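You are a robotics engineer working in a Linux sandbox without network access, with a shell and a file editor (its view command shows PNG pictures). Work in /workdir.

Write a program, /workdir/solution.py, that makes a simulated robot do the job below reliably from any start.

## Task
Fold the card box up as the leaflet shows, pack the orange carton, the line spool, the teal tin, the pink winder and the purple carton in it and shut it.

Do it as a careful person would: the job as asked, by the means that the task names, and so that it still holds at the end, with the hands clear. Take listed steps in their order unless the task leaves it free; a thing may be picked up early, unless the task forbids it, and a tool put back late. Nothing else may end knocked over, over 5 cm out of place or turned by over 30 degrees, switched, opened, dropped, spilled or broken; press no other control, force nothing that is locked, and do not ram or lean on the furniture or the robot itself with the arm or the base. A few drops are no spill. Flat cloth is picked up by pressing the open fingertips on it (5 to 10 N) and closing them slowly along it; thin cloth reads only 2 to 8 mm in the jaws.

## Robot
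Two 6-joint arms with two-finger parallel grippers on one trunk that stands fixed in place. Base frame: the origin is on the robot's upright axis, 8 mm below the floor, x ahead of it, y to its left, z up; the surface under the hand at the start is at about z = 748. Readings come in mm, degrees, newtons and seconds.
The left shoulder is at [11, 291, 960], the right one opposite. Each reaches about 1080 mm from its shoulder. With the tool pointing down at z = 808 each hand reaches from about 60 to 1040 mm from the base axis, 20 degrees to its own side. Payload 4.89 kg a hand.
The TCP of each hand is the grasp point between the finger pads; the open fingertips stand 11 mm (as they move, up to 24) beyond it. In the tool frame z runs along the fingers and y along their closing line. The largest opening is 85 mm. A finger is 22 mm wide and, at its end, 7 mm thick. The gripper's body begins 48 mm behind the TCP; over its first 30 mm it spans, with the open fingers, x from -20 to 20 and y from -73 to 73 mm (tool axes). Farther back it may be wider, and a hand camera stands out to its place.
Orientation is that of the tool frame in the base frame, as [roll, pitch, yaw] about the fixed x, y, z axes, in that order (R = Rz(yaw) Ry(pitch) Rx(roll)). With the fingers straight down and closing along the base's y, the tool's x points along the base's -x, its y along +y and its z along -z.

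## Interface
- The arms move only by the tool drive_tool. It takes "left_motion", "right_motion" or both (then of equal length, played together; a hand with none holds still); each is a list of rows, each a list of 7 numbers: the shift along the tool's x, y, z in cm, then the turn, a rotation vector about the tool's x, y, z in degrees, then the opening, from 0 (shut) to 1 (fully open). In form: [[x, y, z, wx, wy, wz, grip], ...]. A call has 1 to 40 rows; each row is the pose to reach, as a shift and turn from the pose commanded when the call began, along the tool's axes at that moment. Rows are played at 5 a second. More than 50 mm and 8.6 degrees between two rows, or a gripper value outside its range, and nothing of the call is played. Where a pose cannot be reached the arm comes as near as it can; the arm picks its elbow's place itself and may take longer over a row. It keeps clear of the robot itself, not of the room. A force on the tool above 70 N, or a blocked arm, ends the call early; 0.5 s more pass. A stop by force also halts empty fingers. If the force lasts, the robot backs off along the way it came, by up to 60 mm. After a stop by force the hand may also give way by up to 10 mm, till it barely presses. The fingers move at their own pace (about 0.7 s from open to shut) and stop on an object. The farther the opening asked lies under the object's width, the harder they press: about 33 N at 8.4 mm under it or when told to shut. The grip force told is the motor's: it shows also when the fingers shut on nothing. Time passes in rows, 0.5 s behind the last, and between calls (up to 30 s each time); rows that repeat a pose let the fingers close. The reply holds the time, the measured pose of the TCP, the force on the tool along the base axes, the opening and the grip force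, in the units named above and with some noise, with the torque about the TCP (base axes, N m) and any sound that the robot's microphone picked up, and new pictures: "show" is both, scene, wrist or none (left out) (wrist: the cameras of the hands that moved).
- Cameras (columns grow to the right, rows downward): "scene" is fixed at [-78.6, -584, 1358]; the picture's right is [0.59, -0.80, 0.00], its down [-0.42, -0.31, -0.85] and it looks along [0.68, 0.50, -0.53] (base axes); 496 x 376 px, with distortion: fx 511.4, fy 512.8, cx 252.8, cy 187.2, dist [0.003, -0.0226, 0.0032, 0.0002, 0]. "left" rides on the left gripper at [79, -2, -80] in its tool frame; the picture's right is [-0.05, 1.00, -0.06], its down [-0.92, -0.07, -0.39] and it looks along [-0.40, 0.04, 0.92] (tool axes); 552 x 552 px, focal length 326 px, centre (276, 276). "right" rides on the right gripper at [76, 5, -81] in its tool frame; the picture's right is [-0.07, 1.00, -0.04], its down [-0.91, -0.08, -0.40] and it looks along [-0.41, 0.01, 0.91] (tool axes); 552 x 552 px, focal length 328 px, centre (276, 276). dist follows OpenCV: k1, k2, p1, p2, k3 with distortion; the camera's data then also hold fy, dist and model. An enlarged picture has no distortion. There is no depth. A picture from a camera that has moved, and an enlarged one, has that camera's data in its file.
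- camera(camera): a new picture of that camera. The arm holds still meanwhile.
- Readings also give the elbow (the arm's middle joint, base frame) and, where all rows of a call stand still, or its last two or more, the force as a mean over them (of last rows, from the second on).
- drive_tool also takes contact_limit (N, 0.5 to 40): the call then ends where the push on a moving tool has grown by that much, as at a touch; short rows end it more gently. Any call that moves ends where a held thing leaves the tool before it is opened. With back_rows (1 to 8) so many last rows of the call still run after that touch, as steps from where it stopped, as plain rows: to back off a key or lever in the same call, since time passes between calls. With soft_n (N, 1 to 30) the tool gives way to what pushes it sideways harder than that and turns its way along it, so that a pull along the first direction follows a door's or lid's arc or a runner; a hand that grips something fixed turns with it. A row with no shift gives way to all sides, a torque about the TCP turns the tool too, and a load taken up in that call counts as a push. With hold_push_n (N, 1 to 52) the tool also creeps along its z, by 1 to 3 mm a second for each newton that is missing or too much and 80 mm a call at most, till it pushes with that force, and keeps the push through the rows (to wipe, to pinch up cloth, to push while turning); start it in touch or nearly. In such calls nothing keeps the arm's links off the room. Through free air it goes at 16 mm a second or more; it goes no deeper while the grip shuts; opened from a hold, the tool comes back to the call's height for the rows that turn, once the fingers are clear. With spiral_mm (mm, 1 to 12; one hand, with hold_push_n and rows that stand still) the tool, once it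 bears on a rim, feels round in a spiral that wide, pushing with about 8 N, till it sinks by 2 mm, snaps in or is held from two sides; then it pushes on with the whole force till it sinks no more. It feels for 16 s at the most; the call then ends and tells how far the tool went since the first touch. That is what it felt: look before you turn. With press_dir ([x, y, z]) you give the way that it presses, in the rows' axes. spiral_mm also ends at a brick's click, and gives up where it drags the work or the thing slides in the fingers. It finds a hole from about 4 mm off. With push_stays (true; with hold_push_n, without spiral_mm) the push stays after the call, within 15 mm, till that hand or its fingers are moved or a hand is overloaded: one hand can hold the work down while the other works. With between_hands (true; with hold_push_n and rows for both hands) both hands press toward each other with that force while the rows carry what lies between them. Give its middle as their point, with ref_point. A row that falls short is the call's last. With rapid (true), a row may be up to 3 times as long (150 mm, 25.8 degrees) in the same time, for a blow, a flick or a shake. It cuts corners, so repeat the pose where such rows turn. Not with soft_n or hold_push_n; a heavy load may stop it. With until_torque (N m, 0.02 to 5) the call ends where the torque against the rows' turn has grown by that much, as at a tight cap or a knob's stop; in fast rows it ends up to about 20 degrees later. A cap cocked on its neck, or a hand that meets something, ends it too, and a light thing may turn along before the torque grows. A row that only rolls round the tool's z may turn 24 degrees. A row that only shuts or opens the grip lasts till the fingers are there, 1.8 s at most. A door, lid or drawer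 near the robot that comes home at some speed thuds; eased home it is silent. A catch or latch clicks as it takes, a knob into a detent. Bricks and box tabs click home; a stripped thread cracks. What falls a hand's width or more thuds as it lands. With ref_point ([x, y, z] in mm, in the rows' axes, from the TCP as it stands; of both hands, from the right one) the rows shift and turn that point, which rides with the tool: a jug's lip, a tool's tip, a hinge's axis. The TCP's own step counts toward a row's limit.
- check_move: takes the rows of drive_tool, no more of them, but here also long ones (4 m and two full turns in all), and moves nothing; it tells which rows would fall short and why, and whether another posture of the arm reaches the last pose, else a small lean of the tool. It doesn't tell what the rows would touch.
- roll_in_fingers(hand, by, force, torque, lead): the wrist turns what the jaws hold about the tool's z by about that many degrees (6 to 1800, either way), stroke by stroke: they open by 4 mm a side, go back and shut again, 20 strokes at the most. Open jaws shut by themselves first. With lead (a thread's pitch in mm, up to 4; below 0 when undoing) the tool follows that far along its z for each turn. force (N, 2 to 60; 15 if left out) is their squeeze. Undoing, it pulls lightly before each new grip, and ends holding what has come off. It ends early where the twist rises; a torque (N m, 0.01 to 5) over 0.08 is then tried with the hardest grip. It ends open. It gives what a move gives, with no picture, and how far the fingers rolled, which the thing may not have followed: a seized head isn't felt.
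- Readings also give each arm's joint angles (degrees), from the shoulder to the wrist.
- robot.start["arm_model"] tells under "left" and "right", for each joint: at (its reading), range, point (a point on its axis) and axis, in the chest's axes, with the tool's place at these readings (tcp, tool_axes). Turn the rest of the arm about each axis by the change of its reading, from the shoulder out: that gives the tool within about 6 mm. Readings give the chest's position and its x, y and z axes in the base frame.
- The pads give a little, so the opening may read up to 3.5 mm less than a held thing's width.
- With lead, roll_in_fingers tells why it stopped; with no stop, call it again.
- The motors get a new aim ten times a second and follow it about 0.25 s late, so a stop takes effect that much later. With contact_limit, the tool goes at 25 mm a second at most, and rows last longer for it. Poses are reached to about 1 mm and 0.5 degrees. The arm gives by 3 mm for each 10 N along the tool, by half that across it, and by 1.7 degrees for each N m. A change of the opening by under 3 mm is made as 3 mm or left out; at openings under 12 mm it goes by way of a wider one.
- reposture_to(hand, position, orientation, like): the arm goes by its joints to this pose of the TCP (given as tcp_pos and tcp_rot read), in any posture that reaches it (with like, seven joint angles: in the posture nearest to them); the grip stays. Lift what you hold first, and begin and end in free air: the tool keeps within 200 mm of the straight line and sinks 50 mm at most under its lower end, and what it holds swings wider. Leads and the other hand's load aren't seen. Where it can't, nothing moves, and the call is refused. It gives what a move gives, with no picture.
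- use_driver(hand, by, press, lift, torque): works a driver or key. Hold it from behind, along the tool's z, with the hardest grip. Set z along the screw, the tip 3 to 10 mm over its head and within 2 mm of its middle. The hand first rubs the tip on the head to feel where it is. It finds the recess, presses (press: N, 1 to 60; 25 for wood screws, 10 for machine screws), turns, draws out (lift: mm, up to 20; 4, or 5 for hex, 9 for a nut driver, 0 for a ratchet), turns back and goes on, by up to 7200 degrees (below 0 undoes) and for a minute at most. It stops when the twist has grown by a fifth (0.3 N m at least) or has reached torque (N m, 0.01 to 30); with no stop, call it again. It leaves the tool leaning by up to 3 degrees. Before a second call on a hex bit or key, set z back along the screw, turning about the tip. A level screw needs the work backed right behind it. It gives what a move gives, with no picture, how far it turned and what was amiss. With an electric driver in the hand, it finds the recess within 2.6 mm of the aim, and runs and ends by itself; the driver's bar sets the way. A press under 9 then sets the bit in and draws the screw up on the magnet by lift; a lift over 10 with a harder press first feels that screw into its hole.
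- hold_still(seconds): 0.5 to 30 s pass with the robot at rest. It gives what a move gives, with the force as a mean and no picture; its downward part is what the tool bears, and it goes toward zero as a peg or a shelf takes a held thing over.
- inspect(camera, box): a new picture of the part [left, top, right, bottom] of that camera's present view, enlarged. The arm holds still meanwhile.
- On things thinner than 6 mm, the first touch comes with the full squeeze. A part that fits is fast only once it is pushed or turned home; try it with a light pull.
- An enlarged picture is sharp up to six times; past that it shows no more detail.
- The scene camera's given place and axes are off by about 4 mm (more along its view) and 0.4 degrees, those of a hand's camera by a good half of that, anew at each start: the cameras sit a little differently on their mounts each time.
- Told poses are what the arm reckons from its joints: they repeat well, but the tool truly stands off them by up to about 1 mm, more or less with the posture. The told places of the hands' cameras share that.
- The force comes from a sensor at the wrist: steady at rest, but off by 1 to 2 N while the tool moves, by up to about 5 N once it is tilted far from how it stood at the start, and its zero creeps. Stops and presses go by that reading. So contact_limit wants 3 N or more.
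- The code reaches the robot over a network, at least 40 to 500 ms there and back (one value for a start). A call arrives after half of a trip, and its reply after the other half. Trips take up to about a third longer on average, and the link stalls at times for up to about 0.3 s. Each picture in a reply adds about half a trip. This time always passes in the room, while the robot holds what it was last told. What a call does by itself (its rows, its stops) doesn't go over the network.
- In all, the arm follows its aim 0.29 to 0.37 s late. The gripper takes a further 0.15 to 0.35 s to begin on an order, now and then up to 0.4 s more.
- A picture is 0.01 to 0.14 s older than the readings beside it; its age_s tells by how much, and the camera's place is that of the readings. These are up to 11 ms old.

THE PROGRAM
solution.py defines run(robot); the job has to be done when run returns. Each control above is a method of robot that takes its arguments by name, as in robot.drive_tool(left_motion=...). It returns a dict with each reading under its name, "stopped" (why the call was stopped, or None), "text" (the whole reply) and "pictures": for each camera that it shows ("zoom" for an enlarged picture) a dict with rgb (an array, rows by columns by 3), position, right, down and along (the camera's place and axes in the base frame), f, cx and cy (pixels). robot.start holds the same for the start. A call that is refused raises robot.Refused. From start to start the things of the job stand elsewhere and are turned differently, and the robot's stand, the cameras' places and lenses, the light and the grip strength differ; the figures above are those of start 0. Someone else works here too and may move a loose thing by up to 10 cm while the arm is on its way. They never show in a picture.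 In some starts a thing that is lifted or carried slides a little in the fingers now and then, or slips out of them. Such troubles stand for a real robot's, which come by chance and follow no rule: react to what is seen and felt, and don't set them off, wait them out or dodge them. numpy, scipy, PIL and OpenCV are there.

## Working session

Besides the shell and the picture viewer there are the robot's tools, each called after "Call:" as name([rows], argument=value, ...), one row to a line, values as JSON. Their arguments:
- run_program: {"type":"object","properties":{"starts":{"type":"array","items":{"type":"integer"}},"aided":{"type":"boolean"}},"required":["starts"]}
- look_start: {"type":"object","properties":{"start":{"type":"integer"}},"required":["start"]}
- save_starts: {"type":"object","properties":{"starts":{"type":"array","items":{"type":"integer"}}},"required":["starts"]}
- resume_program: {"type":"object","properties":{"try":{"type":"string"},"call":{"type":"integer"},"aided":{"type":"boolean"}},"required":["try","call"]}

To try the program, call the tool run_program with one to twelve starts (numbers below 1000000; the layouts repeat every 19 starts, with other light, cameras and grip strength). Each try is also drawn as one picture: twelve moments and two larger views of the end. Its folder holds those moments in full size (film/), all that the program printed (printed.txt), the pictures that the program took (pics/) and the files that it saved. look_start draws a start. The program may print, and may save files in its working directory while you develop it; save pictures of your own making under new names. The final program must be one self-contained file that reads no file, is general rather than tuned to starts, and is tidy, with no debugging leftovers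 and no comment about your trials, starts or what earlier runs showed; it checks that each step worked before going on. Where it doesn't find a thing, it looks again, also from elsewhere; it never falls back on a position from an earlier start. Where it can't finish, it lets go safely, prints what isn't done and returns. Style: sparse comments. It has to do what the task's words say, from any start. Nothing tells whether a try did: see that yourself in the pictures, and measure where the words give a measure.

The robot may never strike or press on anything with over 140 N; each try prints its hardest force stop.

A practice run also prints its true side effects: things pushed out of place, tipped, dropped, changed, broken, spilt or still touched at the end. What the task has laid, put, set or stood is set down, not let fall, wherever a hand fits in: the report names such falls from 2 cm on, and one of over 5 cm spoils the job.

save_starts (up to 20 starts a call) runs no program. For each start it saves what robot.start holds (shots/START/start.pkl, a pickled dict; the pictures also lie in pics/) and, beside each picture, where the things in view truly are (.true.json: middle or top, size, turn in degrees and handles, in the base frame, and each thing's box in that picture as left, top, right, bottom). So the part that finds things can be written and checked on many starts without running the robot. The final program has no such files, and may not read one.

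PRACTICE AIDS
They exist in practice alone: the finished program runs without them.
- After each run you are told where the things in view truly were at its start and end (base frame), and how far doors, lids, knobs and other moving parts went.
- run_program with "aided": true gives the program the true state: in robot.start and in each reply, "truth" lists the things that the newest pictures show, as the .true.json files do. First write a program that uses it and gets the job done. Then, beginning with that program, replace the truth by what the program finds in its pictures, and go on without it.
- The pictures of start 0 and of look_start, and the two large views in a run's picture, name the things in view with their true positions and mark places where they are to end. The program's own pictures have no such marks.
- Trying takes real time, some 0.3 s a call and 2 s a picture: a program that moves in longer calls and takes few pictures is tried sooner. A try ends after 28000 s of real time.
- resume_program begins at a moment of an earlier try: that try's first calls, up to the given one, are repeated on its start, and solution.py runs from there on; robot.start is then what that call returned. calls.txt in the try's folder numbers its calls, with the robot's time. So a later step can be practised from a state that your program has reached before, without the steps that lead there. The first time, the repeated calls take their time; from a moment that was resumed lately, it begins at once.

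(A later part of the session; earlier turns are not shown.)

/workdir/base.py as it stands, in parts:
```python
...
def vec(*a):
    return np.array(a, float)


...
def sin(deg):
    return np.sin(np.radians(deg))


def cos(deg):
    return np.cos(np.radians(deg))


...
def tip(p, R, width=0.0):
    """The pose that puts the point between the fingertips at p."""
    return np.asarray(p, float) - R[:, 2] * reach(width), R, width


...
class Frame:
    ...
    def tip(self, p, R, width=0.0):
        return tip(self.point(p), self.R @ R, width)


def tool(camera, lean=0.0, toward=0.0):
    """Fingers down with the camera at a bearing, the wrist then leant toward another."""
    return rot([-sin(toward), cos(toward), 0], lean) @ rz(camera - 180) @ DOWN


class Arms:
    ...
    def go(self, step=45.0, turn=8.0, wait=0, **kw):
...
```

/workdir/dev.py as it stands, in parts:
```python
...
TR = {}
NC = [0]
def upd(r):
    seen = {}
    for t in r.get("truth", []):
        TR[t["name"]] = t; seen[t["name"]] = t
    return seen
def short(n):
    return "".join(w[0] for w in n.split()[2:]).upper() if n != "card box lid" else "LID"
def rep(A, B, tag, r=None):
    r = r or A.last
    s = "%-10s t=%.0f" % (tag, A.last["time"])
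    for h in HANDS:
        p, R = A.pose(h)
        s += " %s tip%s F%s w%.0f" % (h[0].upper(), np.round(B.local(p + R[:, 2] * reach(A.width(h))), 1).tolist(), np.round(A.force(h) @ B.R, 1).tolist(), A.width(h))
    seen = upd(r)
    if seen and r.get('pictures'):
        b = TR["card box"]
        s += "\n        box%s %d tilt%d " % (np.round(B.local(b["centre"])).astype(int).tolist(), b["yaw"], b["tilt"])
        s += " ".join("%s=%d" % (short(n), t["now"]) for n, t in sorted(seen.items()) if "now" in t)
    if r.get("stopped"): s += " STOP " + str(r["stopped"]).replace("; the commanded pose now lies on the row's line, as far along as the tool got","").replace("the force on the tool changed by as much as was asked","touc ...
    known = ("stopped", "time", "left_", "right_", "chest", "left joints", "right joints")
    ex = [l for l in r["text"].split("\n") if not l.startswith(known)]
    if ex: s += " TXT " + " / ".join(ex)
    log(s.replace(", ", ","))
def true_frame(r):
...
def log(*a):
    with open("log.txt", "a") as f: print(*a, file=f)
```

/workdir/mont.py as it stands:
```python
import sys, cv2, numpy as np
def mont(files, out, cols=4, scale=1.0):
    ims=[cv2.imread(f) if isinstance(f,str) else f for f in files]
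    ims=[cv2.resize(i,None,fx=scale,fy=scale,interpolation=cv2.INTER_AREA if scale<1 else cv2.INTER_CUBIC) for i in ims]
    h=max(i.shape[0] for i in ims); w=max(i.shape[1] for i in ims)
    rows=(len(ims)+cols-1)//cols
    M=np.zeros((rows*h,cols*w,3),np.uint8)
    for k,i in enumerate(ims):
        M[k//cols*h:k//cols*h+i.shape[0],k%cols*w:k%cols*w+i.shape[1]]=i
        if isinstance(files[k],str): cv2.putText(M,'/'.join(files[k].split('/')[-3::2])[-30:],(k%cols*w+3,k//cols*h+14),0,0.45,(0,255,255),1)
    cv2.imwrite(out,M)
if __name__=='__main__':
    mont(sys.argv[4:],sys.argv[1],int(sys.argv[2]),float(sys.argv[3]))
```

```bash
cd /workdir; ./lg
```

```text
/workdir/runs/009_start5
pressL     t=16 L tip[-39.8,0.9,2.4] F[-4.6,-3.1,20.7] w64 R tip[140.6,0.1,0.8] F[1.0,0.7,0.6] w0
push       t=18 L tip[-39.8,0.9,2.4] F[-4.7,-3.3,20.7] w64 R tip[140.5,0.2,0.9] F[9.0,0.4,1.2] w0
a50        t=21 L tip[-39.8,0.9,2.4] F[-4.4,-3.1,20.8] w64 R tip[124.7,-0.6,26.6] F[0.6,-0.3,0.5] w0
        box[0,1,2] -75 tilt0 BW=0 FW=0 IW=0 LBE=0 LFE=0 LS=0 LID=0 RBE=0 RFE=0 RLW=0 RS=4 WT=0
off        t=22 L tip[-39.8,0.9,2.4] F[-3.4,-3.0,20.6] w64 R tip[152.2,-0.9,39.9] F[0.1,0.3,-0.3] w0
        box[0,1,2] -75 tilt0 BW=0 FW=0 IW=0 LBE=0 LFE=0 LLW=0 LS=0 LID=0 RBE=0 RFE=0 RS=4 WT=0
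a70        t=28 L tip[-39.6,0.9,2.4] F[-3.7,-3.0,20.3] w64 R tip[112.9,-0.2,22.6] F[1.3,-0.1,0.4] w0
        box[0,1,2] -75 tilt0 BW=0 FW=0 IW=0 LBE=0 LFE=0 LS=0 LID=0 RBE=0 RFE=0 RLW=0 RS=4 WT=0
off        t=29 L tip[-39.6,0.9,2.4] F[-3.9,-2.8,20.5] w64 R tip[125.1,-0.4,10.1] F[0.8,0.2,0.7] w0
        box[0,1,2] -75 tilt0 BW=0 FW=0 IW=0 LBE=0 LFE=0 LS=0 LID=0 RBE=0 RFE=0 RLW=0 RS=4 WT=0
a90        t=32 L tip[-39.6,0.9,2.4] F[-3.4,-2.9,20.3] w64 R tip[103.9,-0.2,24.7] F[0.7,-0.1,0.6] w0
        box[0,1,2] -75 tilt0 BW=0 FW=0 IW=0 LBE=0 LFE=0 LS=0 LID=0 RBE=0 RFE=0 RLW=0 RS=4 WT=0
off        t=33 L tip[-39.5,0.9,2.4] F[-3.9,-3.3,20.7] w64 R tip[119.8,-0.7,17.6] F[0.7,0.3,0.3] w0
        box[0,1,2] -75 tilt0 BW=0 FW=0 IW=0 LBE=0 LFE=0 LS=0 LID=0 RBE=0 RFE=0 RLW=0 RS=4 WT=0
a105       t=36 L tip[-39.5,0.9,2.4] F[-3.1,-2.8,20.3] w64 R tip[96.8,0.2,24.0] F[0.8,0.4,0.3] w0
        box[0,1,2] -75 tilt0 BW=0 FW=0 IW=0 LBE=0 LFE=0 LS=0 LID=0 RBE=0 RFE=0 RLW=0 RS=4 WT=0
off        t=38 L tip[-39.4,1.0,2.4] F[-4.0,-2.9,20.8] w64 R tip[114.2,-0.3,21.8] F[0.2,-0.4,0.2] w0
        box[0,1,2] -75 tilt0 BW=0 FW=0 IW=0 LBE=0 LFE=0 LS=0 LID=0 RBE=0 RFE=0 RLW=0 RS=4 WT=0
a115       t=40 L tip[-39.3,1.0,2.4] F[-2.9,-3.0,20.3] w64 R tip[92.4,-0.4,22.9] F[0.9,0.1,0.3] w0
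        box[0,1,2] -75 tilt0 BW=0 FW=0 IW=0 LBE=0 LFE=0 LS=0 LID=0 RBE=0 RFE=0 RLW=0 RS=4 WT=0
off        t=41 L tip[-39.3,1.0,2.4] F[-3.3,-3.0,20.7] w64 R tip[110.4,-0.1,23.3] F[-0.7,0.1,0.3] w0
        box[0,1,2] -75 tilt0 BW=0 FW=0 IW=0 LBE=0 LFE=0 LS=0 LID=0 RBE=0 RFE=0 RLW=0 RS=4 WT=0
wait       t=62 L tip[-39.0,1.0,2.5] F[-2.6,-2.7,20.2] w64 R tip[110.3,-0.1,23.3] F[-0.5,-0.4,0.4] w0
        box[0,1,2] -75 tilt0 BW=0 FW=0 IW=0 LBE=0 LFE=0 LS=0 LID=0 RBE=0 RFE=0 RLW=0 RS=4 WT=0 TXT taken
21 62.8 s camera
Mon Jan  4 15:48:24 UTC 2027
```

```bash
cd /workdir; cat > main.py <<'E'
def run(robot):
    A = Arms(robot)
    B = Frame([687,-49,730],-75)
    RL = tool(180, 0, 180); RR = tool(0, 0, 0)
    z0=0.1
    A.go(left=B.tip([-40, 0, z0 + 3 - 15], RL, 60), step=2); rep(A, B, "pressL")
    half=11
    def arc(a, N=16, T=4):
        T = T*min(1,a/15)
        rad=vec(cos(a),0,sin(a)); tan=vec(-sin(a),0,cos(a))
        F=-N*rad+T*tan
        return B.tip(vec(91.5+half,0,z0+.2)+38*rad+F*vec(.4,0,.3),RR,0)
    A.go(right=arc(0), step=3); rep(A, B, "push")
    for a in (10,20,30,40,50):
        A.go(right=[arc(a-5),arc(a)], show="scene"); rep(A, B, "a%d" % a)
    A.go(right=B.tip([91.5 + half + 50, 0, 40], RR, 0), show="scene"); rep(A, B, "off")
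    if TR["card box right side"]["now"]<15: return
    RR=tool(0,15,0)
    def wall(a, s=26):
        c = vec(91.5+s*cos(a)+1.5*sin(a), 0, 1.5+s*sin(a)-1.5*cos(a))
        return B.tip(c+RR[:,0]*11, RR, 0)
    A.go(right=[B.tip([150, 0, 30], RR, 0),B.tip([145, 0, 6], RR, 0)])
    for a in (70, 90, 105, 115):
        A.go(right=[wall(b) for b in np.arange(15,a+1,5)] if a==70 else [wall(a)], step=6, show="wrist"); rep(A, B, "a%d" % a)
        A.go(right=wall(a-40), step=6, show="wrist"); rep(A, B, "off")
    A.last=robot.hold_still(seconds=20)
    rep(A,B,"wait",robot.camera(camera="scene"))
E
python3 - <<'E'
s=open('/workdir/dev.py').read()
s=s.replace('if "now" in t)','if "now" in t and abs(t["now"])>=1)')
open('/workdir/dev.py','w').write(s)
E
./mk
```

```text
(no output)
```

Call:
resume_program(try="006_start5", call=6, aided=true)

```text
start 5: the program ran to its end; ended at 68 s after 19 calls; force stops 0; side effects: set box is still touched; set box right side is still touched; picture: runs/010_start5/film.png
truly, at the start (base frame, mm): card box middle [687.0, -49.0, 732.0], turned -75.0 degrees; orange carton middle [507.0, -216.0, 741.0], turned -52.0 degrees; card box inside top [689.0, -49.0, 733.0], turned -75.0 degrees; line spool middle [610.0, -377.0, 740.0], turned 57.0 degrees; teal tin middle [593.0, -284.0, 740.0], turned 132.0 degrees; pink winder middle [693.0, 177.0, 739.0], turned -156.0 degrees; purple carton middle [900.0, 110.0, 740.0], turned -117.0 degrees; card box left front ear middle [582.0, 37.0, 732.0], turned to 0.0 degrees (shut 90.0, open 0.0); card box left side middle [658.0, 58.0, 732.0], turned to 0.0 degrees (shut 90.0, open 0.0); card box left back ear middle [733.0, 78.0, 732.0], turned to 0.0 degrees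 (shut 90.0, open 0.0); card box wall top middle [590.0, -75.0, 732.0], turned to -0.0 degrees (shut 90.0, open 0.0); card box front wall middle [612.0, -70.0, 732.0], turned to -0.0 degrees (shut 90.0, open 0.0); card box inner wall middle [569.0, -81.0, 732.0], turned to 0.0 degrees (shut 90.0, open 0.0); card box right front ear middle [640.0, -176.0, 732.0], turned to 0.0 degrees (shut 90.0, open 0.0); card box back wall middle [763.0, -28.0, 732.0], turned to -0.0 degrees (shut 90.0, open 0.0); card box left lid wing middle [809.0, 89.0, 732.0], turned to 0.0 degrees (shut 90.0, open 0.0)
truly, at the end (base frame, mm): card box middle [688.0, -49.0, 732.0], turned -75.0 degrees; card box inside top [690.0, -49.0, 733.0], turned -75.0 degrees; pink winder middle [693.0, 177.0, 739.0], turned -156.0 degrees; purple carton middle [900.0, 110.0, 740.0], turned -117.0 degrees; card box right side middle [713.0, -142.0, 750.0], turned to 76.3 degrees (shut 90.0, open 0.0); card box left side middle [659.0, 58.0, 732.0], turned to 0.0 degrees (shut 90.0, open 0.0); card box right front ear middle [637.0, -162.0, 750.0], turned to 0.0 degrees (shut 90.0, open 0.0); card box right back ear middle [788.0, -121.0, 750.0], turned to 0.0 degrees (shut 90.0, open 0.0); card box back wall middle [764.0, -29.0, 732.0], turned to 0.0 degrees (shut 90.0, open 0.0); card box front wall middle [613.0, -69.0, 732.0], turned to 0.0 degrees (shut 90.0, open 0.0); card box left back ear middle [734.0, 78.0, 732.0], turned to 0.0 degrees (shut 90.0, open 0.0); card box left front ear middle [583.0, 37.0, 732.0], turned to 0.0 degrees (shut 90.0, open 0.0); card box wall top middle [591.0, -75.0, 732.0], turned to -0.0 degrees (shut 90.0, open 0.0); card box inner wall middle [570.0, -81.0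, 732.0], turned to -0.0 degrees (shut 90.0, open 0.0); card box lid middle [834.0, -10.0, 732.0], turned to -0.0 degrees (shut 90.0, open 0.0); card box right lid wing middle [863.0, -106.0, 732.0], turned to -0.0 degrees (shut 90.0, open 0.0)
truly, parts that move: card box left front ear turns from 90 (shut) to 0 (open) degrees: 0 at the start, 0 to 0 on the way, 0 at the end; card box left side turns from 90 (shut) to 0 (open) degrees: 0 at the start, 0 to 0 on the way, 0 at the end; card box left back ear turns from 90 (shut) to 0 (open) degrees: 0 at the start, 0 to 0 on the way, 0 at the end; card box wall top turns from 90 (shut) to 0 (open) degrees: -0 at the start, -0 to -0 on the way, -0 at the end; card box front wall turns from 90 (shut) to 0 (open) degrees: -0 at the start, -0 to -0 on the way, 0 at the end; card box inner wall turns from 90 (shut) to 0 (open) degrees: 0 at the start, 0 to 0 on the way, -0 at the end; card box right front ear turns from 90 (shut) to 0 (open) degrees: 0 at the start, 0 to 0 on the way, 0 at the end; card box back wall turns from 90 (shut) to 0 (open) degrees: -0 at the start, -0 to -0 on the way, 0 at the end
```

```bash
cd /workdir; ./lg
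```

```text
/workdir/runs/010_start5
pressL     t=16 L tip[-39.8,0.7,2.2] F[-5.2,-4.2,27.9] w66 R tip[140.6,-0.1,0.9] F[1.1,0.2,0.5] w0
push       t=18 L tip[-39.9,0.7,2.2] F[-5.9,-4.0,28.2] w66 R tip[140.3,-0.2,1.1] F[16.8,0.8,0.9] w0
a10        t=19 L tip[-39.8,0.8,2.2] F[-6.1,-4.2,28.3] w66 R tip[139.8,-0.3,6.7] F[16.1,2.1,-1.0] w0
        box[0,1,2] -75 tilt0 RS=8
a20        t=21 L tip[-40.0,0.7,2.2] F[-6.4,-4.1,28.5] w66 R tip[137.8,-0.3,13.5] F[16.7,0.9,1.1] w0
        box[0,1,2] -75 tilt0 RS=19
a30        t=22 L tip[-40.1,0.8,2.2] F[-6.6,-4.1,28.3] w66 R tip[134.8,-0.4,20.2] F[16.1,-1.2,4.2] w0
        box[0,1,2] -75 tilt0 RS=30
a40        t=24 L tip[-40.2,0.7,2.2] F[-6.7,-3.8,28.1] w66 R tip[131.1,-0.0,25.5] F[13.5,-0.1,5.6] w0
        box[0,1,2] -75 tilt0 RS=40
a50        t=25 L tip[-40.2,0.7,2.2] F[-6.1,-3.9,28.0] w66 R tip[126.1,-0.1,30.5] F[10.9,-0.9,6.7] w0
        box[0,1,2] -75 tilt0 RS=50
off        t=28 L tip[-40.2,0.8,2.2] F[-6.1,-4.2,28.2] w66 R tip[152.6,-0.1,39.6] F[-0.2,-0.6,0.2] w0
        box[0,1,2] -75 tilt0 RS=22
a70        t=33 L tip[-39.9,0.8,2.2] F[-5.7,-4.0,28.4] w66 R tip[113.1,0.5,21.9] F[3.9,-0.3,-1.1] w0
        box[0,1,2] -75 tilt0 RS=70
off        t=35 L tip[-39.9,0.8,2.2] F[-5.5,-3.6,27.8] w66 R tip[125.2,0.2,10.1] F[1.7,-0.2,-0.3] w0
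        box[0,1,2] -75 tilt0 RS=46
a90        t=37 L tip[-39.9,0.9,2.2] F[-5.4,-3.7,28.1] w66 R tip[104.8,-0.0,23.7] F[5.2,0.2,-2.5] w0
        box[0,1,2] -75 tilt0 RS=86
off        t=39 L tip[-39.8,0.8,2.2] F[-5.7,-3.8,27.9] w66 R tip[119.9,0.2,17.2] F[0.8,-0.3,-0.3] w0
        box[0,1,2] -75 tilt0 RS=58
a105       t=41 L tip[-39.8,0.8,2.2] F[-5.1,-3.7,28.0] w66 R tip[98.2,0.3,23.5] F[5.3,-1.4,-1.4] w0
        box[0,1,2] -75 tilt0 RS=102
off        t=43 L tip[-39.8,0.9,2.2] F[-5.4,-3.7,28.1] w66 R tip[113.9,-0.1,21.2] F[1.3,-0.1,0.1] w0
        box[0,1,2] -75 tilt0 RS=68
a115       t=45 L tip[-39.8,0.9,2.2] F[-4.6,-3.8,27.8] w66 R tip[93.6,0.3,22.3] F[5.2,-0.0,0.2] w0
        box[0,1,2] -75 tilt0 RS=113
off        t=47 L tip[-39.7,0.9,2.2] F[-5.4,-3.7,27.9] w66 R tip[109.8,-0.1,22.8] F[1.3,0.2,-0.1] w0
        box[0,1,2] -75 tilt0 RS=76
wait       t=68 L tip[-39.3,1.1,2.2] F[-4.1,-3.4,27.6] w66 R tip[110.1,0.1,23.0] F[2.0,0.7,0.1] w0
        box[0,1,2] -75 tilt0 RS=76 TXT taken
25 68.0 s camera
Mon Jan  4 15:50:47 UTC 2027
```

```bash
cd /workdir; cat > main.py <<'E'
def run(robot):
    A = Arms(robot)
    B = Frame([687,-49,730],-75)
    RR=tool(0,15,0)
    def wall(a, s=26):
        c = vec(91.5+s*cos(a)+1.5*sin(a), 0, 1.5+s*sin(a)-1.5*cos(a))
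        return B.tip(c+RR[:,0]*11, RR, 0)
    def look(tag):
        upd(robot.camera(camera="scene")); log(tag, TR["card box right side"]["now"])
    A.go(right=wall(30), step=6); look("free")
    robot.hold_still(seconds=10); look("10s")
    for a in (130, 150, 170):
        A.go(right=[wall(b) for b in np.arange(40,a+1,10)], step=6, show="wrist"); rep(A, B, "a%d" % a)
        A.go(right=[wall(b) for b in np.arange(a-10,29,-10)], step=6); look("free")
        robot.hold_still(seconds=3); look("3s")
        robot.hold_still(seconds=10); look("13s")
    robot.hold_still(seconds=30); look("43s")
    robot.hold_still(seconds=30); look("73s")
    a=170
    A.go(right=[wall(b) for b in np.arange(40,a+1,10)], step=6, show="wrist"); rep(A, B, "a%d" % a)
    A.last=robot.hold_still(seconds=10); rep(A,B,"held")
    A.go(right=[wall(b) for b in np.arange(a-10,29,-10)], step=6); look("free")
    robot.hold_still(seconds=13); look("13s")
E
./mk
```

```text
(no output)
```

Call:
resume_program(try="010_start5", call=25, aided=true)

```text
start 5: the program ran to its end; ended at 250 s after 35 calls; force stops 0; side effects: set box is still touched; picture: runs/011_start5/film.png
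truly, at the start (base frame, mm): card box middle [687.0, -49.0, 732.0], turned -75.0 degrees; orange carton middle [507.0, -216.0, 741.0], turned -52.0 degrees; card box inside top [689.0, -49.0, 733.0], turned -75.0 degrees; line spool middle [610.0, -377.0, 740.0], turned 57.0 degrees; teal tin middle [593.0, -284.0, 740.0], turned 132.0 degrees; pink winder middle [693.0, 177.0, 739.0], turned -156.0 degrees; purple carton middle [900.0, 110.0, 740.0], turned -117.0 degrees; card box left front ear middle [582.0, 37.0, 732.0], turned to 0.0 degrees (shut 90.0, open 0.0); card box left side middle [658.0, 58.0, 732.0], turned to 0.0 degrees (shut 90.0, open 0.0); card box left back ear middle [733.0, 78.0, 732.0], turned to 0.0 degrees (shut 90.0, open 0.0); card box wall top middle [590.0, -75.0, 732.0], turned to -0.0 degrees (shut 90.0, open 0.0); card box front wall middle [612.0, -70.0, 732.0], turned to -0.0 degrees (shut 90.0, open 0.0); card box inner wall middle [569.0, -81.0, 732.0], turned to 0.0 degrees (shut 90.0, open 0.0); card box right front ear middle [640.0, -176.0, 732.0], turned to 0.0 degrees (shut 90.0, open 0.0); card box back wall middle [763.0, -28.0, 732.0], turned to -0.0 degrees (shut 90.0, open 0.0); card box left lid wing middle [809.0, 89.0, 732.0], turned to 0.0 degrees (shut 90.0, open 0.0)
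truly, at the end (base frame, mm): card box middle [690.0, -49.0, 732.0], turned -75.0 degrees; card box inside top [691.0, -49.0, 733.0], turned -75.0 degrees; pink winder middle [693.0, 177.0, 739.0], turned -156.0 degrees; purple carton middle [900.0, 110.0, 740.0], turned -117.0 degrees; card box right side middle [713.0, -136.0, 751.0], turned to 94.8 degrees (shut 90.0, open 0.0); card box left side middle [661.0, 57.0, 732.0], turned to 0.0 degrees (shut 90.0, open 0.0); card box right front ear middle [647.0, -170.0, 752.0], turned to -41.5 degrees (shut 90.0, open 0.0); card box right back ear middle [787.0, -131.0, 752.0], turned to -41.5 degrees (shut 90.0, open 0.0); card box back wall middle [765.0, -29.0, 732.0], turned to 0.0 degrees (shut 90.0, open 0.0); card box front wall middle [614.0, -70.0, 732.0], turned to -0.0 degrees (shut 90.0, open 0.0); card box left back ear middle [736.0, 77.0, 732.0], turned to 0.0 degrees (shut 90.0, open 0.0); card box left front ear middle [584.0, 36.0, 732.0], turned to -0.0 degrees (shut 90.0, open 0.0); card box wall top middle [593.0, -76.0, 732.0], turned to -0.0 degrees (shut 90.0, open 0.0); card box inner wall middle [571.0, -82.0, 732.0], turned to -0.0 degrees (shut 90.0, open 0.0); card box lid middle [836.0, -10.0, 732.0], turned to -0.0 degrees (shut 90.0, open 0.0); card box right lid wing middle [865.0, -106.0, 732.0], turned to -0.0 degrees (shut 90.0, open 0.0)
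truly, parts that move: card box left front ear turns from 90 (shut) to 0 (open) degrees: 0 at the start, 0 to 0 on the way, -0 at the end; card box left side turns from 90 (shut) to 0 (open) degrees: 0 at the start, 0 to 0 on the way, 0 at the end; card box left back ear turns from 90 (shut) to 0 (open) degrees: 0 at the start, 0 to 0 on the way, 0 at the end; card box wall top turns from 90 (shut) to 0 (open) degrees: -0 at the start, -0 to -0 on the way, -0 at the end; card box front wall turns from 90 (shut) to 0 (open) degrees: -0 at the start, -0 to -0 on the way, -0 at the end; card box inner wall turns from 90 (shut) to 0 (open) degrees: 0 at the start, 0 to 0 on the way, -0 at the end; card box right front ear turns from 90 (shut) to 0 (open) degrees: 0 at the start, -73.4 to 0 on the way, -41.5 at the end; card box back wall turns from 90 (shut) to 0 (open) degrees: -0 at the start, -0 to -0 on the way, 0 at the end
```

```bash
cd /workdir; ./lg
```

```text
/workdir/runs/011_start5
free 58.1
10s 58.1
a130       t=85 L tip[-39.0,1.1,2.4] F[-3.1,-3.4,27.4] w66 R tip[87.1,0.3,21.2] F[4.8,-0.6,1.0] w0
        box[0,1,2] -75 tilt0 RS=127
free 65.9
3s 65.9
13s 65.9
a150       t=108 L tip[-38.8,1.1,2.4] F[-2.2,-2.6,26.8] w66 R tip[83.1,0.4,17.2] F[9.8,-3.2,7.9] w0
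        box[1,2,2] -75 tilt0 RBE=-6 RFE=-6 RS=138
free 74.2
3s 74.2
13s 74.2
a170       t=132 L tip[-38.7,1.1,2.3] F[-1.7,-2.6,26.5] w66 R tip[81.1,0.4,14.8] F[13.8,-5.0,19.5] w0
        box[1,2,2] -75 tilt0 RBE=-22 RFE=-22 RS=145
free 81.2
3s 81.2
13s 81.2
43s 81.2
73s 81.2
a170       t=220 L tip[-38.5,1.3,2.3] F[-0.9,-2.1,25.8] w66 R tip[80.1,0.1,13.3] F[10.9,-6.1,18.6] w0
        box[2,3,2] -75 tilt0 RBE=-36 RFE=-36 RS=149
held       t=231 L tip[-38.7,1.5,2.3] F[-1.5,-2.3,26.3] w66 R tip[78.1,0.7,9.6] F[5.5,-2.0,10.7] w0
free 94.8
13s 94.8
60 249.4 s camera
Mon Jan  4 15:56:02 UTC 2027
```

```bash
cd /workdir; cat > fold.py <<'E'

def hand_of(s):
    return "right" if s > 0 else "left"

def out(s):
    return 0 if s > 0 else 180

def hold(A, B, s, x=45, y=0, w=60):
    R = tool(out(s), 20, out(s))
    h = hand_of(s)
    lift = 11 * sin(20)
    A.go(**{h: [B.tip([s * x, y, 70], R, w), B.tip([s * x, y, 12], R, w)]}, step=30)
    A.go(**{h: B.tip([s * x, y, 3 + lift - 14], R, w)}, step=5); rep(A, B, "hold")

def unhold(A, B, s):
    h = hand_of(s)
    p, R, w = A.cmd[h]
    A.go(**{h: [(p + 16 * Z, R, w), (p + 80 * Z, R, w), B.tip([s * 150, 0, 75], tool(out(s)), 0)]}, step=30)

def side(A, B, s):
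    h = hand_of(s); M = vec(s, 1, 1)
    R = tool(out(s))
    def arc(a, N=17, T=4):
        rad, tan = vec(cos(a), 0, sin(a)), vec(-sin(a), 0, cos(a))
        F = -N * rad + T * min(1, a / 15) * tan
        return B.tip(M * (vec(102.5, 0, 0) + 38 * rad + F * vec(.4, 0, .33)), R)
    A.go(**{h: [B.tip(M * [147, 0, 60], R), B.tip(M * [147, 0, 6], R)]}, step=30)
    A.go(**{h: [B.tip(M * [146, 0, -0.3], R), B.tip(M * [143, 0, -0.3], R), arc(0)]}, step=3); rep(A, B, "push")
    A.go(**{h: [arc(a) for a in range(5, 61, 5)]}); rep(A, B, "lifted")
    R2 = tool(out(s), 15, out(s))
    def wall(a, r=28):
        c = vec(91.5 + r * cos(a) + 1.5 * sin(a), 0, 1.5 + r * sin(a) - 1.5 * cos(a))
        return B.tip(M * c + R2[:, 0] * 11, R2)
    A.go(**{h: [B.tip(M * [135, 0, 38], R), B.tip(M * [150, 0, 28], R2), B.tip(M * [146, 0, 6], R2)]}, step=12)
    A.go(**{h: [wall(a) for a in range(15, 160, 8)]}, step=6, show="scene"); rep(A, B, "over")
    A.go(**{h: [wall(a) for a in range(150, 60, -15)] + [B.tip(M * [125, 0, 55], R)]}, step=15, show="scene"); rep(A, B, "free")

def ear(A, B, s, t, emax=160):
    h = hand_of(s); M = vec(s, t, 1)
    R = tool(out(s))
    def at(e, z=9, r=31):
        d, n = vec(-sin(e), cos(e), 0), vec(cos(e), sin(e), 0)
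        half = max(11 * abs(n[0]) + 6.5 * abs(n[1]), 7 * abs(n[0]) + 12.5 * abs(n[1]))
        return B.tip(M * (vec(92.5, 56, z) + r * d + (half + 1.5) * n), R)
    A.go(**{h: [B.tip(M * [128, 85, 55], R), B.tip(M * [128, 85, 9], R)]}, step=30)
    A.go(**{h: [at(e) for e in range(0, emax + 1, 10)]}, step=8, show="scene"); rep(A, B, "ear")
    A.go(**{h: [at(emax - 15), at(emax - 30, 15), at(emax - 40, 55)]}, step=15, show="scene"); rep(A, B, "free")
E
cat > main.py <<'E'
def run(robot):
    A = Arms(robot)
    B = Frame([687,-49,730.1],-75)
    A.go(left=B.tip([-150,0,120],tool(180)), right=B.tip([150,0,120],tool(0)))
    hold(A,B,-1); side(A,B,1); unhold(A,B,-1)
    hold(A,B,1); side(A,B,-1); ear(A,B,-1,1); ear(A,B,-1,-1); unhold(A,B,1)
    hold(A,B,-1); ear(A,B,1,1,140); ear(A,B,1,-1,150)
    robot.inspect(camera="scene",box=[170,130,370,330])
E
./mk fold.py main.py
```

```text
(no output)
```

Call:
run_program(starts=[5], aided=true)

```text
start 5: the program ran to its end; ended at 98 s after 34 calls; force stops 0; side effects: set box is still touched; set box left front ear is still touched; picture: runs/012_start5/film.png
truly, at the start (base frame, mm): card box middle [687.0, -49.0, 732.0], turned -75.0 degrees; orange carton middle [507.0, -216.0, 741.0], turned -52.0 degrees; card box inside top [689.0, -49.0, 733.0], turned -75.0 degrees; line spool middle [610.0, -377.0, 740.0], turned 57.0 degrees; teal tin middle [593.0, -284.0, 740.0], turned 132.0 degrees; pink winder middle [693.0, 177.0, 739.0], turned -156.0 degrees; purple carton middle [900.0, 110.0, 740.0], turned -117.0 degrees; card box left front ear middle [582.0, 37.0, 732.0], turned to 0.0 degrees (shut 90.0, open 0.0); card box left side middle [658.0, 58.0, 732.0], turned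 to 0.0 degrees (shut 90.0, open 0.0); card box left back ear middle [733.0, 78.0, 732.0], turned to 0.0 degrees (shut 90.0, open 0.0); card box wall top middle [590.0, -75.0, 732.0], turned to -0.0 degrees (shut 90.0, open 0.0); card box front wall middle [612.0, -70.0, 732.0], turned to -0.0 degrees (shut 90.0, open 0.0); card box inner wall middle [569.0, -81.0, 732.0], turned to 0.0 degrees (shut 90.0, open 0.0); card box right front ear middle [640.0, -176.0, 732.0], turned to 0.0 degrees (shut 90.0, open 0.0); card box back wall middle [763.0, -28.0, 732.0], turned to -0.0 degrees (shut 90.0, open 0.0); card box left lid wing middle [809.0, 89.0, 732.0], turned to 0.0 degrees (shut 90.0, open 0.0)
truly, at the end (base frame, mm): card box middle [689.0, -49.0, 732.0], turned -75.0 degrees; orange carton middle [507.0, -216.0, 741.0], turned -52.0 degrees; card box inside top [691.0, -49.0, 733.0], turned -75.0 degrees; pink winder middle [669.0, 266.0, 739.0], turned -157.0 degrees; purple carton middle [900.0, 110.0, 740.0], turned -117.0 degrees; card box left side middle [664.0, 45.0, 750.0], turned to 70.3 degrees (shut 90.0, open 0.0); card box right front ear middle [650.0, -140.0, 757.0], turned to 73.7 degrees (shut 90.0, open 0.0); card box left back ear middle [725.0, 41.0, 757.0], turned to 84.0 degrees (shut 90.0, open 0.0); card box left front ear middle [612.0, 8.0, 757.0], turned to 80.8 degrees (shut 90.0, open 0.0); card box right side middle [715.0, -144.0, 750.0], turned to 69.9 degrees (shut 90.0, open 0.0); card box back wall middle [765.0, -29.0, 732.0], turned to 0.0 degrees (shut 90.0, open 0.0); card box front wall middle [614.0, -70.0, 732.0], turned to 0.0 degrees (shut 90.0, open 0.0); card box wall top middle [592.0, -76.0, 732.0], turned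 to -0.0 degrees (shut 90.0, open 0.0); card box inner wall middle [571.0, -82.0, 732.0], turned to -0.0 degrees (shut 90.0, open 0.0); card box right back ear middle [770.0, -109.0, 756.0], turned to 74.2 degrees (shut 90.0, open 0.0); card box lid middle [835.0, -10.0, 732.0], turned to -0.0 degrees (shut 90.0, open 0.0)
truly, parts that move: card box left front ear turns from 90 (shut) to 0 (open) degrees: 0 at the start, -12 to 160 on the way, 80.8 at the end; card box left side turns from 90 (shut) to 0 (open) degrees: 0 at the start, 0 to 141.1 on the way, 70.3 at the end; card box left back ear turns from 90 (shut) to 0 (open) degrees: 0 at the start, -12 to 161 on the way, 84 at the end; card box wall top turns from 90 (shut) to 0 (open) degrees: -0 at the start, -0 to -0 on the way, -0 at the end; card box front wall turns from 90 (shut) to 0 (open) degrees: -0 at the start, -0 to -0 on the way, 0 at the end; card box inner wall turns from 90 (shut) to 0 (open) degrees: 0 at the start, 0 to 0 on the way, -0 at the end; card box right front ear turns from 90 (shut) to 0 (open) degrees: 0 at the start, -12.5 to 142.2 on the way, 73.7 at the end; card box back wall turns from 90 (shut) to 0 (open) degrees: -0 at the start, -0 to -0 on the way, 0 at the end
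```

```bash
cd /workdir; ./lg; cat > zm <<'E'
#!/bin/bash
# zm pattern count cols scale
d=$(ls -d /workdir/runs/* | tail -${5:-1} | head -1)
python3 /workdir/mont.py /workdir/v/a.png ${3:-3} ${4:-1} $(ls $d/pics/*$1*.png | tail -${2:-1})
E
chmod +x zm; ./zm zoom 1 1
```

```text
/workdir/runs/012_start5
hold       t=8 L tip[-44.8,0.0,5.9] F[-1.0,-2.7,25.9] w65 R tip[150.0,-0.3,120.4] F[0.5,0.1,0.2] w0
push       t=13 L tip[-45.5,0.1,5.8] F[-3.9,-2.6,26.4] w65 R tip[139.7,0.2,0.9] F[15.8,1.9,1.3] w0
lifted     t=16 L tip[-46.1,1.0,5.5] F[-5.2,-3.8,26.8] w65 R tip[120.7,0.4,33.7] F[9.4,-1.6,8.7] w0
over       t=24 L tip[-46.0,0.7,5.6] F[-3.7,-3.0,26.9] w65 R tip[79.3,-0.2,17.3] F[8.0,-3.8,13.0] w0
        box[-1,1,2] -74 tilt0 RBE=-12 RFE=-12 RS=141
free       t=28 L tip[-46.0,0.9,5.5] F[-3.4,-3.4,27.3] w65 R tip[124.8,0.5,54.6] F[0.6,-0.7,0.2] w0
        box[-1,1,2] -74 tilt0 RBE=-5 RFE=-5 RS=74
hold       t=34 L tip[-45.0,-0.2,40.2] F[0.6,-1.3,1.4] w60 R tip[45.0,-0.0,6.3] F[-1.2,-3.2,25.4] w64
push       t=40 L tip[-138.4,0.9,-0.1] F[-13.6,1.4,1.7] w0 R tip[47.4,0.5,6.4] F[3.9,-3.3,24.3] w65
lifted     t=43 L tip[-119.2,1.4,33.1] F[-10.2,-0.9,10.2] w0 R tip[48.2,0.7,6.0] F[5.9,-3.1,24.2] w65
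over       t=51 L tip[-77.7,0.6,17.2] F[-6.6,-3.9,13.2] w0 R tip[48.0,0.6,6.0] F[5.3,-2.8,24.3] w65
        box[3,2,2] -75 tilt0 LBE=-12 LFE=-12 LS=141 RBE=-5 RFE=-5 RS=74
free       t=54 L tip[-125.3,0.1,55.2] F[0.9,-0.1,-0.3] w0 R tip[48.1,0.7,6.1] F[4.4,-2.5,24.2] w66
        box[2,3,2] -75 tilt0 LBE=-4 LFE=-5 LS=73 RBE=-5 RFE=-5 RS=74
ear        t=61 L tip[-69.1,31.9,9.3] F[0.6,-0.6,0.2] w0 R tip[47.9,0.7,6.1] F[4.4,-2.6,24.4] w66
        box[2,3,2] -75 tilt0 LBE=161 LFE=-5 LS=69 RBE=-5 RFE=-5 RS=74
free       t=63 L tip[-58.1,54.3,54.8] F[0.4,-0.2,0.0] w0 R tip[47.8,0.8,6.1] F[4.4,-2.8,24.5] w66
        box[2,3,2] -75 tilt0 LBE=84 LS=68 RBE=-5 RFE=-5 RS=74
ear        t=70 L tip[-68.4,-31.7,9.2] F[0.8,-0.7,0.0] w0 R tip[47.7,0.8,6.1] F[4.2,-3.2,24.5] w66
        box[2,3,2] -75 tilt0 LBE=84 LFE=160 LS=69 RBE=-5 RFE=-5 RS=74
free       t=72 L tip[-58.1,-54.0,55.2] F[0.2,-0.3,-0.1] w0 R tip[47.5,0.7,6.2] F[3.9,-3.1,24.1] w66
        box[2,3,2] -75 tilt0 LFE=84 LS=68 RBE=-5 RFE=-5 RS=74
hold       t=78 L tip[-44.8,0.7,5.8] F[-1.5,-3.0,25.6] w64 R tip[44.4,-0.6,41.4] F[0.7,-0.2,0.3] w60
ear        t=85 L tip[-44.6,0.9,5.8] F[-0.9,-2.9,25.4] w65 R tip[60.9,41.5,9.3] F[-0.1,0.5,0.2] w0
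        box[1,2,2] -75 tilt0 LBE=84 LFE=81 LS=70 RBE=137 RFE=-5 RS=74
free       t=88 L tip[-44.5,0.9,5.8] F[-1.0,-2.9,25.2] w65 R tip[59.8,66.1,55.1] F[0.4,-0.2,-0.1] w0
        box[1,2,2] -75 tilt0 LBE=84 LFE=81 LS=70 RBE=74 RS=69
ear        t=95 L tip[-44.6,1.0,5.8] F[1.2,-3.7,26.1] w65 R tip[64.2,-36.4,8.9] F[-0.2,-0.6,0.2] w0
        box[1,2,2] -75 tilt0 LBE=84 LFE=81 LS=70 RBE=74 RFE=142 RS=75
free       t=97 L tip[-44.5,1.0,5.9] F[0.9,-3.7,25.6] w65 R tip[57.9,-59.8,54.9] F[0.1,0.2,-0.4] w0
        box[1,2,2] -75 tilt0 LBE=84 LFE=80 LS=70 RFE=73 RS=69
34 97.6 s inspect
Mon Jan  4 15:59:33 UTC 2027
```

View /workdir/v/a.png

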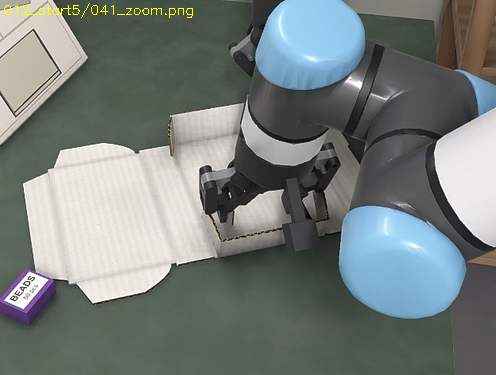

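```bash
cd /workdir; cat >> dev.py <<'E'

class Spy:
    def __init__(self, robot):
        self.r = robot; self.start = robot.start; self.Refused = robot.Refused; self.n = 0
    def __getattr__(self, name):
        f = getattr(self.r, name)
        def call(**kw):
            r = f(**kw); self.n += 1; NC[0] = self.n
            ex = [l for l in r["text"].split("\n") if not l.startswith(("time", "left_", "right_", "chest", "left joints", "right joints", "taken")) and "of its own" not in l]
            if ex: log("   !%d" % self.n, " / ".join(ex).replace("; the commanded pose now lies on the row's line, as far along as the tool got", "").replace("the force on the tool changed by as much as was asked", "touch"))
            upd(r)
            return r
        return call
def look(robot, tag, cam="scene"):
    seen = upd(robot.camera(camera=cam))
    log("   ", tag, " ".join("%s=%.0f" % (short(n), t["now"]) for n, t in sorted(seen.items()) if "now" in t and abs(t["now"]) >= 1))
E
python3 - <<'E'
import re
s=open('/workdir/dev.py').read()
a=s.index('    if r.get("stopped"): s +='); b=s.index('    log(s.replace')
s=s[:a]+s[b:]
s=s.replace('"%-10s t=%.0f" % (tag, A.last["time"])','"%d %s" % (NC[0], tag)').replace('"\\n        box%s','" box%s')
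open('/workdir/dev.py','w').write(s)
E
cat > main.py <<'E'
def run(robot):
    robot=Spy(robot)
    A = Arms(robot)
    B = Frame([689,-49,730.1],-75)
    ear(A,B,1,1,140); ear(A,B,1,1,140)
    ear(A,B,1,1,140,dwell=20)
    ear(A,B,1,-1,178)
    ear(A,B,1,-1,178)
    ear(A,B,1,-1,178,dwell=5)
    unhold(A,B,-1)
E
sed -i 's/def ear(A, B, s, t, emax=160):/def ear(A, B, s, t, emax=160, dwell=0):/; s/^    A.go(\*\*{h: \[at(emax - 15)/    if dwell: A.robot.hold_still(seconds=dwell)\n&/' fold.py
./mk fold.py main.py
```

```text
(no output)
```

Call:
resume_program(try="012_start5", call=33, aided=true)

```text
start 5: the program ran to its end; ended at 183 s after 21 calls; force stops 0; side effects: none; picture: runs/013_start5/film.png
truly, at the start (base frame, mm): card box middle [687.0, -49.0, 732.0], turned -75.0 degrees; orange carton middle [507.0, -216.0, 741.0], turned -52.0 degrees; card box inside top [689.0, -49.0, 733.0], turned -75.0 degrees; line spool middle [610.0, -377.0, 740.0], turned 57.0 degrees; teal tin middle [593.0, -284.0, 740.0], turned 132.0 degrees; pink winder middle [693.0, 177.0, 739.0], turned -156.0 degrees; purple carton middle [900.0, 110.0, 740.0], turned -117.0 degrees; card box left front ear middle [582.0, 37.0, 732.0], turned to 0.0 degrees (shut 90.0, open 0.0); card box left side middle [658.0, 58.0, 732.0], turned to 0.0 degrees (shut 90.0, open 0.0); card box left back ear middle [733.0, 78.0, 732.0], turned to 0.0 degrees (shut 90.0, open 0.0); card box wall top middle [590.0, -75.0, 732.0], turned to -0.0 degrees (shut 90.0, open 0.0); card box front wall middle [612.0, -70.0, 732.0], turned to -0.0 degrees (shut 90.0, open 0.0); card box inner wall middle [569.0, -81.0, 732.0], turned to 0.0 degrees (shut 90.0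, open 0.0); card box right front ear middle [640.0, -176.0, 732.0], turned to 0.0 degrees (shut 90.0, open 0.0); card box back wall middle [763.0, -28.0, 732.0], turned to -0.0 degrees (shut 90.0, open 0.0); card box left lid wing middle [809.0, 89.0, 732.0], turned to 0.0 degrees (shut 90.0, open 0.0)
truly, at the end (base frame, mm): card box middle [691.0, -49.0, 732.0], turned -75.0 degrees; orange carton middle [507.0, -216.0, 741.0], turned -52.0 degrees; card box inside top [692.0, -48.0, 733.0], turned -75.0 degrees; pink winder middle [669.0, 266.0, 739.0], turned -157.0 degrees; purple carton middle [900.0, 110.0, 740.0], turned -117.0 degrees; card box right front ear middle [661.0, -141.0, 760.0], turned to 97.8 degrees (shut 90.0, open 0.0); card box right side middle [717.0, -147.0, 748.0], turned to 57.8 degrees (shut 90.0, open 0.0); card box left side middle [665.0, 46.0, 750.0], turned to 70.5 degrees (shut 90.0, open 0.0); card box front wall middle [615.0, -69.0, 732.0], turned to 0.0 degrees (shut 90.0, open 0.0); card box wall top middle [593.0, -75.0, 732.0], turned to -0.0 degrees (shut 90.0, open 0.0); card box left front ear middle [611.0, 9.0, 757.0], turned to 75.9 degrees (shut 90.0, open 0.0); card box left back ear middle [726.0, 41.0, 757.0], turned to 83.9 degrees (shut 90.0, open 0.0); card box right back ear middle [769.0, -114.0, 759.0], turned to 80.4 degrees (shut 90.0, open 0.0); card box inner wall middle [572.0, -81.0, 732.0], turned to -0.0 degrees (shut 90.0, open 0.0); card box back wall middle [766.0, -28.0, 732.0], turned to 0.0 degrees (shut 90.0, open 0.0); card box left lid wing middle [813.0, 88.0, 732.0], turned to 0.0 degrees (shut 90.0, open 0.0)
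truly, parts that move: card box left front ear turns from 90 (shut) to 0 (open) degrees: 0 at the start, -12 to 160 on the way, 75.9 at the end; card box left side turns from 90 (shut) to 0 (open) degrees: 0 at the start, 0 to 141.1 on the way, 70.5 at the end; card box left back ear turns from 90 (shut) to 0 (open) degrees: 0 at the start, -12 to 161 on the way, 83.9 at the end; card box wall top turns from 90 (shut) to 0 (open) degrees: -0 at the start, -0 to -0 on the way, -0 at the end; card box front wall turns from 90 (shut) to 0 (open) degrees: -0 at the start, -0 to -0 on the way, 0 at the end; card box inner wall turns from 90 (shut) to 0 (open) degrees: 0 at the start, 0 to 0 on the way, -0 at the end; card box right front ear turns from 90 (shut) to 0 (open) degrees: 0 at the start, -12.5 to 164.5 on the way, 97.8 at the end; card box back wall turns from 90 (shut) to 0 (open) degrees: -0 at the start, -0 to -0 on the way, 0 at the end
```

```bash
cd /workdir; ./lg | sed 's/L tip.*R tip/R tip/'
```

```text
/workdir/runs/013_start5
2 ear R tip[61.7,41.6,8.5] F[-0.5,0.5,0.5] w0 box[0,1,2] -75 tilt0 LBE=84 LFE=79 LS=70 RBE=136 RFE=73 RS=69
3 free R tip[60.5,65.0,54.8] F[0.2,-0.3,-0.4] w0 box[0,1,2] -75 tilt0 LBE=84 LFE=79 LS=70 RBE=76 RS=68
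5 ear R tip[61.6,41.6,8.4] F[-0.2,0.1,0.0] w0 box[0,1,2] -75 tilt0 LBE=84 LFE=79 LS=70 RBE=136 RFE=73 RS=68
6 free R tip[59.9,65.0,54.7] F[0.2,-0.6,-0.5] w0 box[0,1,2] -75 tilt0 LBE=84 LFE=79 LS=70 RBE=77 RS=68
8 ear R tip[61.6,41.1,8.3] F[-0.5,0.7,-0.4] w0 box[0,1,2] -75 tilt0 LBE=84 LFE=79 LS=70 RBE=136 RFE=73 RS=68
10 free R tip[59.9,65.2,54.4] F[-0.5,0.0,-0.1] w0 box[0,1,2] -75 tilt0 LBE=84 LFE=78 LS=70 RBE=80 RS=67
12 ear R tip[74.5,-28.2,8.5] F[-0.8,-0.3,0.2] w0 box[0,1,2] -75 tilt0 LBE=84 LFE=78 LS=70 RBE=80 RFE=163 RS=52
13 free R tip[61.1,-43.4,55.2] F[0.3,0.3,-0.1] w0 box[0,1,2] -75 tilt0 LBE=84 LFE=78 LS=70 RBE=80 RFE=87 RS=57
15 ear R tip[74.2,-28.4,9.1] F[-0.7,0.1,-0.7] w0 box[0,1,2] -75 tilt0 LBE=84 LFE=77 LS=70 RBE=80 RFE=163 RS=54
16 free R tip[60.8,-43.5,55.1] F[0.1,0.2,-0.3] w0 box[0,1,2] -75 tilt0 LBE=84 LFE=77 LS=70 RBE=80 RFE=92 RS=57
18 ear R tip[74.7,-27.7,8.9] F[-0.6,0.3,-0.4] w0 box[0,1,2] -75 tilt0 LBE=84 LFE=77 LS=70 RBE=80 RFE=164 RS=55
20 free R tip[60.8,-43.9,54.7] F[0.3,-0.1,-0.2] w0 box[0,1,2] -75 tilt0 LBE=84 LFE=77 LS=70 RBE=80 RFE=98 RS=57
54 182.8 s drive_tool
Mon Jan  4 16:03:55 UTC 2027
```

```bash
cd /workdir; cat > main.py <<'E'
def run(robot):
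    robot=Spy(robot)
    A = Arms(robot)
    B = Frame([689,-49,730.1],-75)
    R = tool(-90); h="right"; x=15
    def arc(a, N=10, T=3):
        rad, tan = vec(0, -cos(a), sin(a)), vec(0, sin(a), cos(a))
        F = -N * rad + T * min(1, a / 15) * tan
        return B.tip(vec(x, -59-11, 0) + 81.5 * rad + F * vec(0, .4, .33), R)
    A.go(right=[B.tip([60, -130, 70], tool(-30)), B.tip([x, -160, 40], R), B.tip([x, -160, 6], R)], step=30)
    A.go(right=[B.tip([x, -158, -0.3], R), B.tip([x, -154, -0.3], R), arc(0)], step=3); rep(A, B, "push")
    for a in (8,16,24,32,40):
        A.go(right=[arc(a-4),arc(a)], show="wrist",step=4); rep(A, B, "lift%d"%a)
    A.go(right=B.tip([x,-160,60],R), show="wrist"); rep(A, B, "free")
E
./mk fold.py main.py
```

```text
(no output)
```

Call:
resume_program(try="012_start5", call=33, aided=true)

```text
start 5: the program ran to its end; ended at 115 s after 8 calls; force stops 0; side effects: set box is still touched; set box left front ear is still touched; picture: runs/014_start5/film.png
truly, at the start (base frame, mm): card box middle [687.0, -49.0, 732.0], turned -75.0 degrees; orange carton middle [507.0, -216.0, 741.0], turned -52.0 degrees; card box inside top [689.0, -49.0, 733.0], turned -75.0 degrees; line spool middle [610.0, -377.0, 740.0], turned 57.0 degrees; teal tin middle [593.0, -284.0, 740.0], turned 132.0 degrees; pink winder middle [693.0, 177.0, 739.0], turned -156.0 degrees; purple carton middle [900.0, 110.0, 740.0], turned -117.0 degrees; card box left front ear middle [582.0, 37.0, 732.0], turned to 0.0 degrees (shut 90.0, open 0.0); card box left side middle [658.0, 58.0, 732.0], turned to 0.0 degrees (shut 90.0, open 0.0); card box left back ear middle [733.0, 78.0, 732.0], turned to 0.0 degrees (shut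 90.0, open 0.0); card box wall top middle [590.0, -75.0, 732.0], turned to -0.0 degrees (shut 90.0, open 0.0); card box front wall middle [612.0, -70.0, 732.0], turned to -0.0 degrees (shut 90.0, open 0.0); card box inner wall middle [569.0, -81.0, 732.0], turned to 0.0 degrees (shut 90.0, open 0.0); card box right front ear middle [640.0, -176.0, 732.0], turned to 0.0 degrees (shut 90.0, open 0.0); card box back wall middle [763.0, -28.0, 732.0], turned to -0.0 degrees (shut 90.0, open 0.0); card box left lid wing middle [809.0, 89.0, 732.0], turned to 0.0 degrees (shut 90.0, open 0.0)
truly, at the end (base frame, mm): card box middle [690.0, -49.0, 732.0], turned -75.0 degrees; orange carton middle [507.0, -216.0, 741.0], turned -52.0 degrees; card box inside top [692.0, -49.0, 733.0], turned -75.0 degrees; teal tin middle [593.0, -284.0, 740.0], turned 132.0 degrees; pink winder middle [669.0, 266.0, 739.0], turned -157.0 degrees; purple carton middle [900.0, 110.0, 740.0], turned -117.0 degrees; card box left side middle [664.0, 45.0, 750.0], turned to 70.9 degrees (shut 90.0, open 0.0); card box left back ear middle [726.0, 41.0, 756.0], turned to 84.0 degrees (shut 90.0, open 0.0); card box left front ear middle [612.0, 8.0, 757.0], turned to 78.0 degrees (shut 90.0, open 0.0); card box inner wall middle [572.0, -82.0, 732.0], turned to -0.2 degrees (shut 90.0, open 0.0); card box front wall middle [615.0, -70.0, 732.0], turned to 0.3 degrees (shut 90.0, open 0.0); card box back wall middle [766.0, -28.0, 732.0], turned to 0.0 degrees (shut 90.0, open 0.0); card box wall top middle [593.0, -76.0, 732.0], turned to -0.2 degrees (shut 90.0, open 0.0); card box right front ear middle [651.0, -140.0, 757.0], turned to 73.7 degrees (shut 90.0, open 0.0); card box right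 back ear middle [771.0, -108.0, 756.0], turned to 74.2 degrees (shut 90.0, open 0.0); card box right side middle [716.0, -144.0, 750.0], turned to 69.9 degrees (shut 90.0, open 0.0)
truly, parts that move: card box left front ear turns from 90 (shut) to 0 (open) degrees: 0 at the start, 0 to 80.8 on the way, 78 at the end; card box left side turns from 90 (shut) to 0 (open) degrees: 0 at the start, 0 to 70.9 on the way, 70.9 at the end; card box left back ear turns from 90 (shut) to 0 (open) degrees: 0 at the start, 0 to 84 on the way, 84 at the end; card box wall top turns from 90 (shut) to 0 (open) degrees: -0 at the start, -0.2 to 9.9 on the way, -0.2 at the end; card box front wall turns from 90 (shut) to 0 (open) degrees: -0 at the start, -0 to 13.5 on the way, 0.3 at the end; card box inner wall turns from 90 (shut) to 0 (open) degrees: 0 at the start, -0.2 to 8.4 on the way, -0.2 at the end; card box right front ear turns from 90 (shut) to 0 (open) degrees: 0 at the start, 0 to 73.9 on the way, 73.7 at the end; card box back wall turns from 90 (shut) to 0 (open) degrees: -0 at the start, -0 to -0 on the way, 0 at the end
```

```bash
cd /workdir; ./lg | sed 's/L tip.*R tip/R tip/'
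```

```text
/workdir/runs/014_start5
2 push R tip[14.9,-150.3,-0.1] F[1.5,-8.1,4.6] w0
3 lift8 R tip[15.4,-149.1,9.7] F[1.8,-6.2,-0.2] w0 box[0,1,2] -75 tilt0 FW=4 IW=1 LBE=84 LFE=79 LS=70 RBE=74 RFE=73 RS=69 WT=2
4 lift16 R tip[15.0,-146.8,20.8] F[1.6,-5.7,-1.0] w0 box[0,1,2] -75 tilt0 FW=9 IW=5 LBE=84 LFE=79 LS=70 RBE=74 RFE=73 RS=69 WT=6
5 lift24 R tip[15.1,-142.7,31.5] F[0.5,-6.1,-0.4] w0 box[0,1,2] -75 tilt0 FW=13 IW=8 LBE=84 LFE=79 LS=70 RBE=74 RFE=73 RS=69 WT=9
6 lift32 R tip[15.3,-135.1,41.9] F[0.2,0.0,0.1] w0 box[0,1,2] -75 tilt0 LBE=84 LFE=79 LS=70 RBE=74 RFE=73 RS=69
7 lift40 R tip[15.0,-128.8,50.4] F[-0.5,0.1,-0.4] w0 box[0,1,2] -75 tilt0 LBE=84 LFE=79 LS=70 RBE=74 RFE=73 RS=69
8 free R tip[14.4,-160.2,59.8] F[-0.1,-0.3,-0.1] w0 box[0,1,2] -75 tilt0 LBE=84 LFE=78 LS=70 RBE=74 RFE=73 RS=69
41 114.8 s drive_tool
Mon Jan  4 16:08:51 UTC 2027
```

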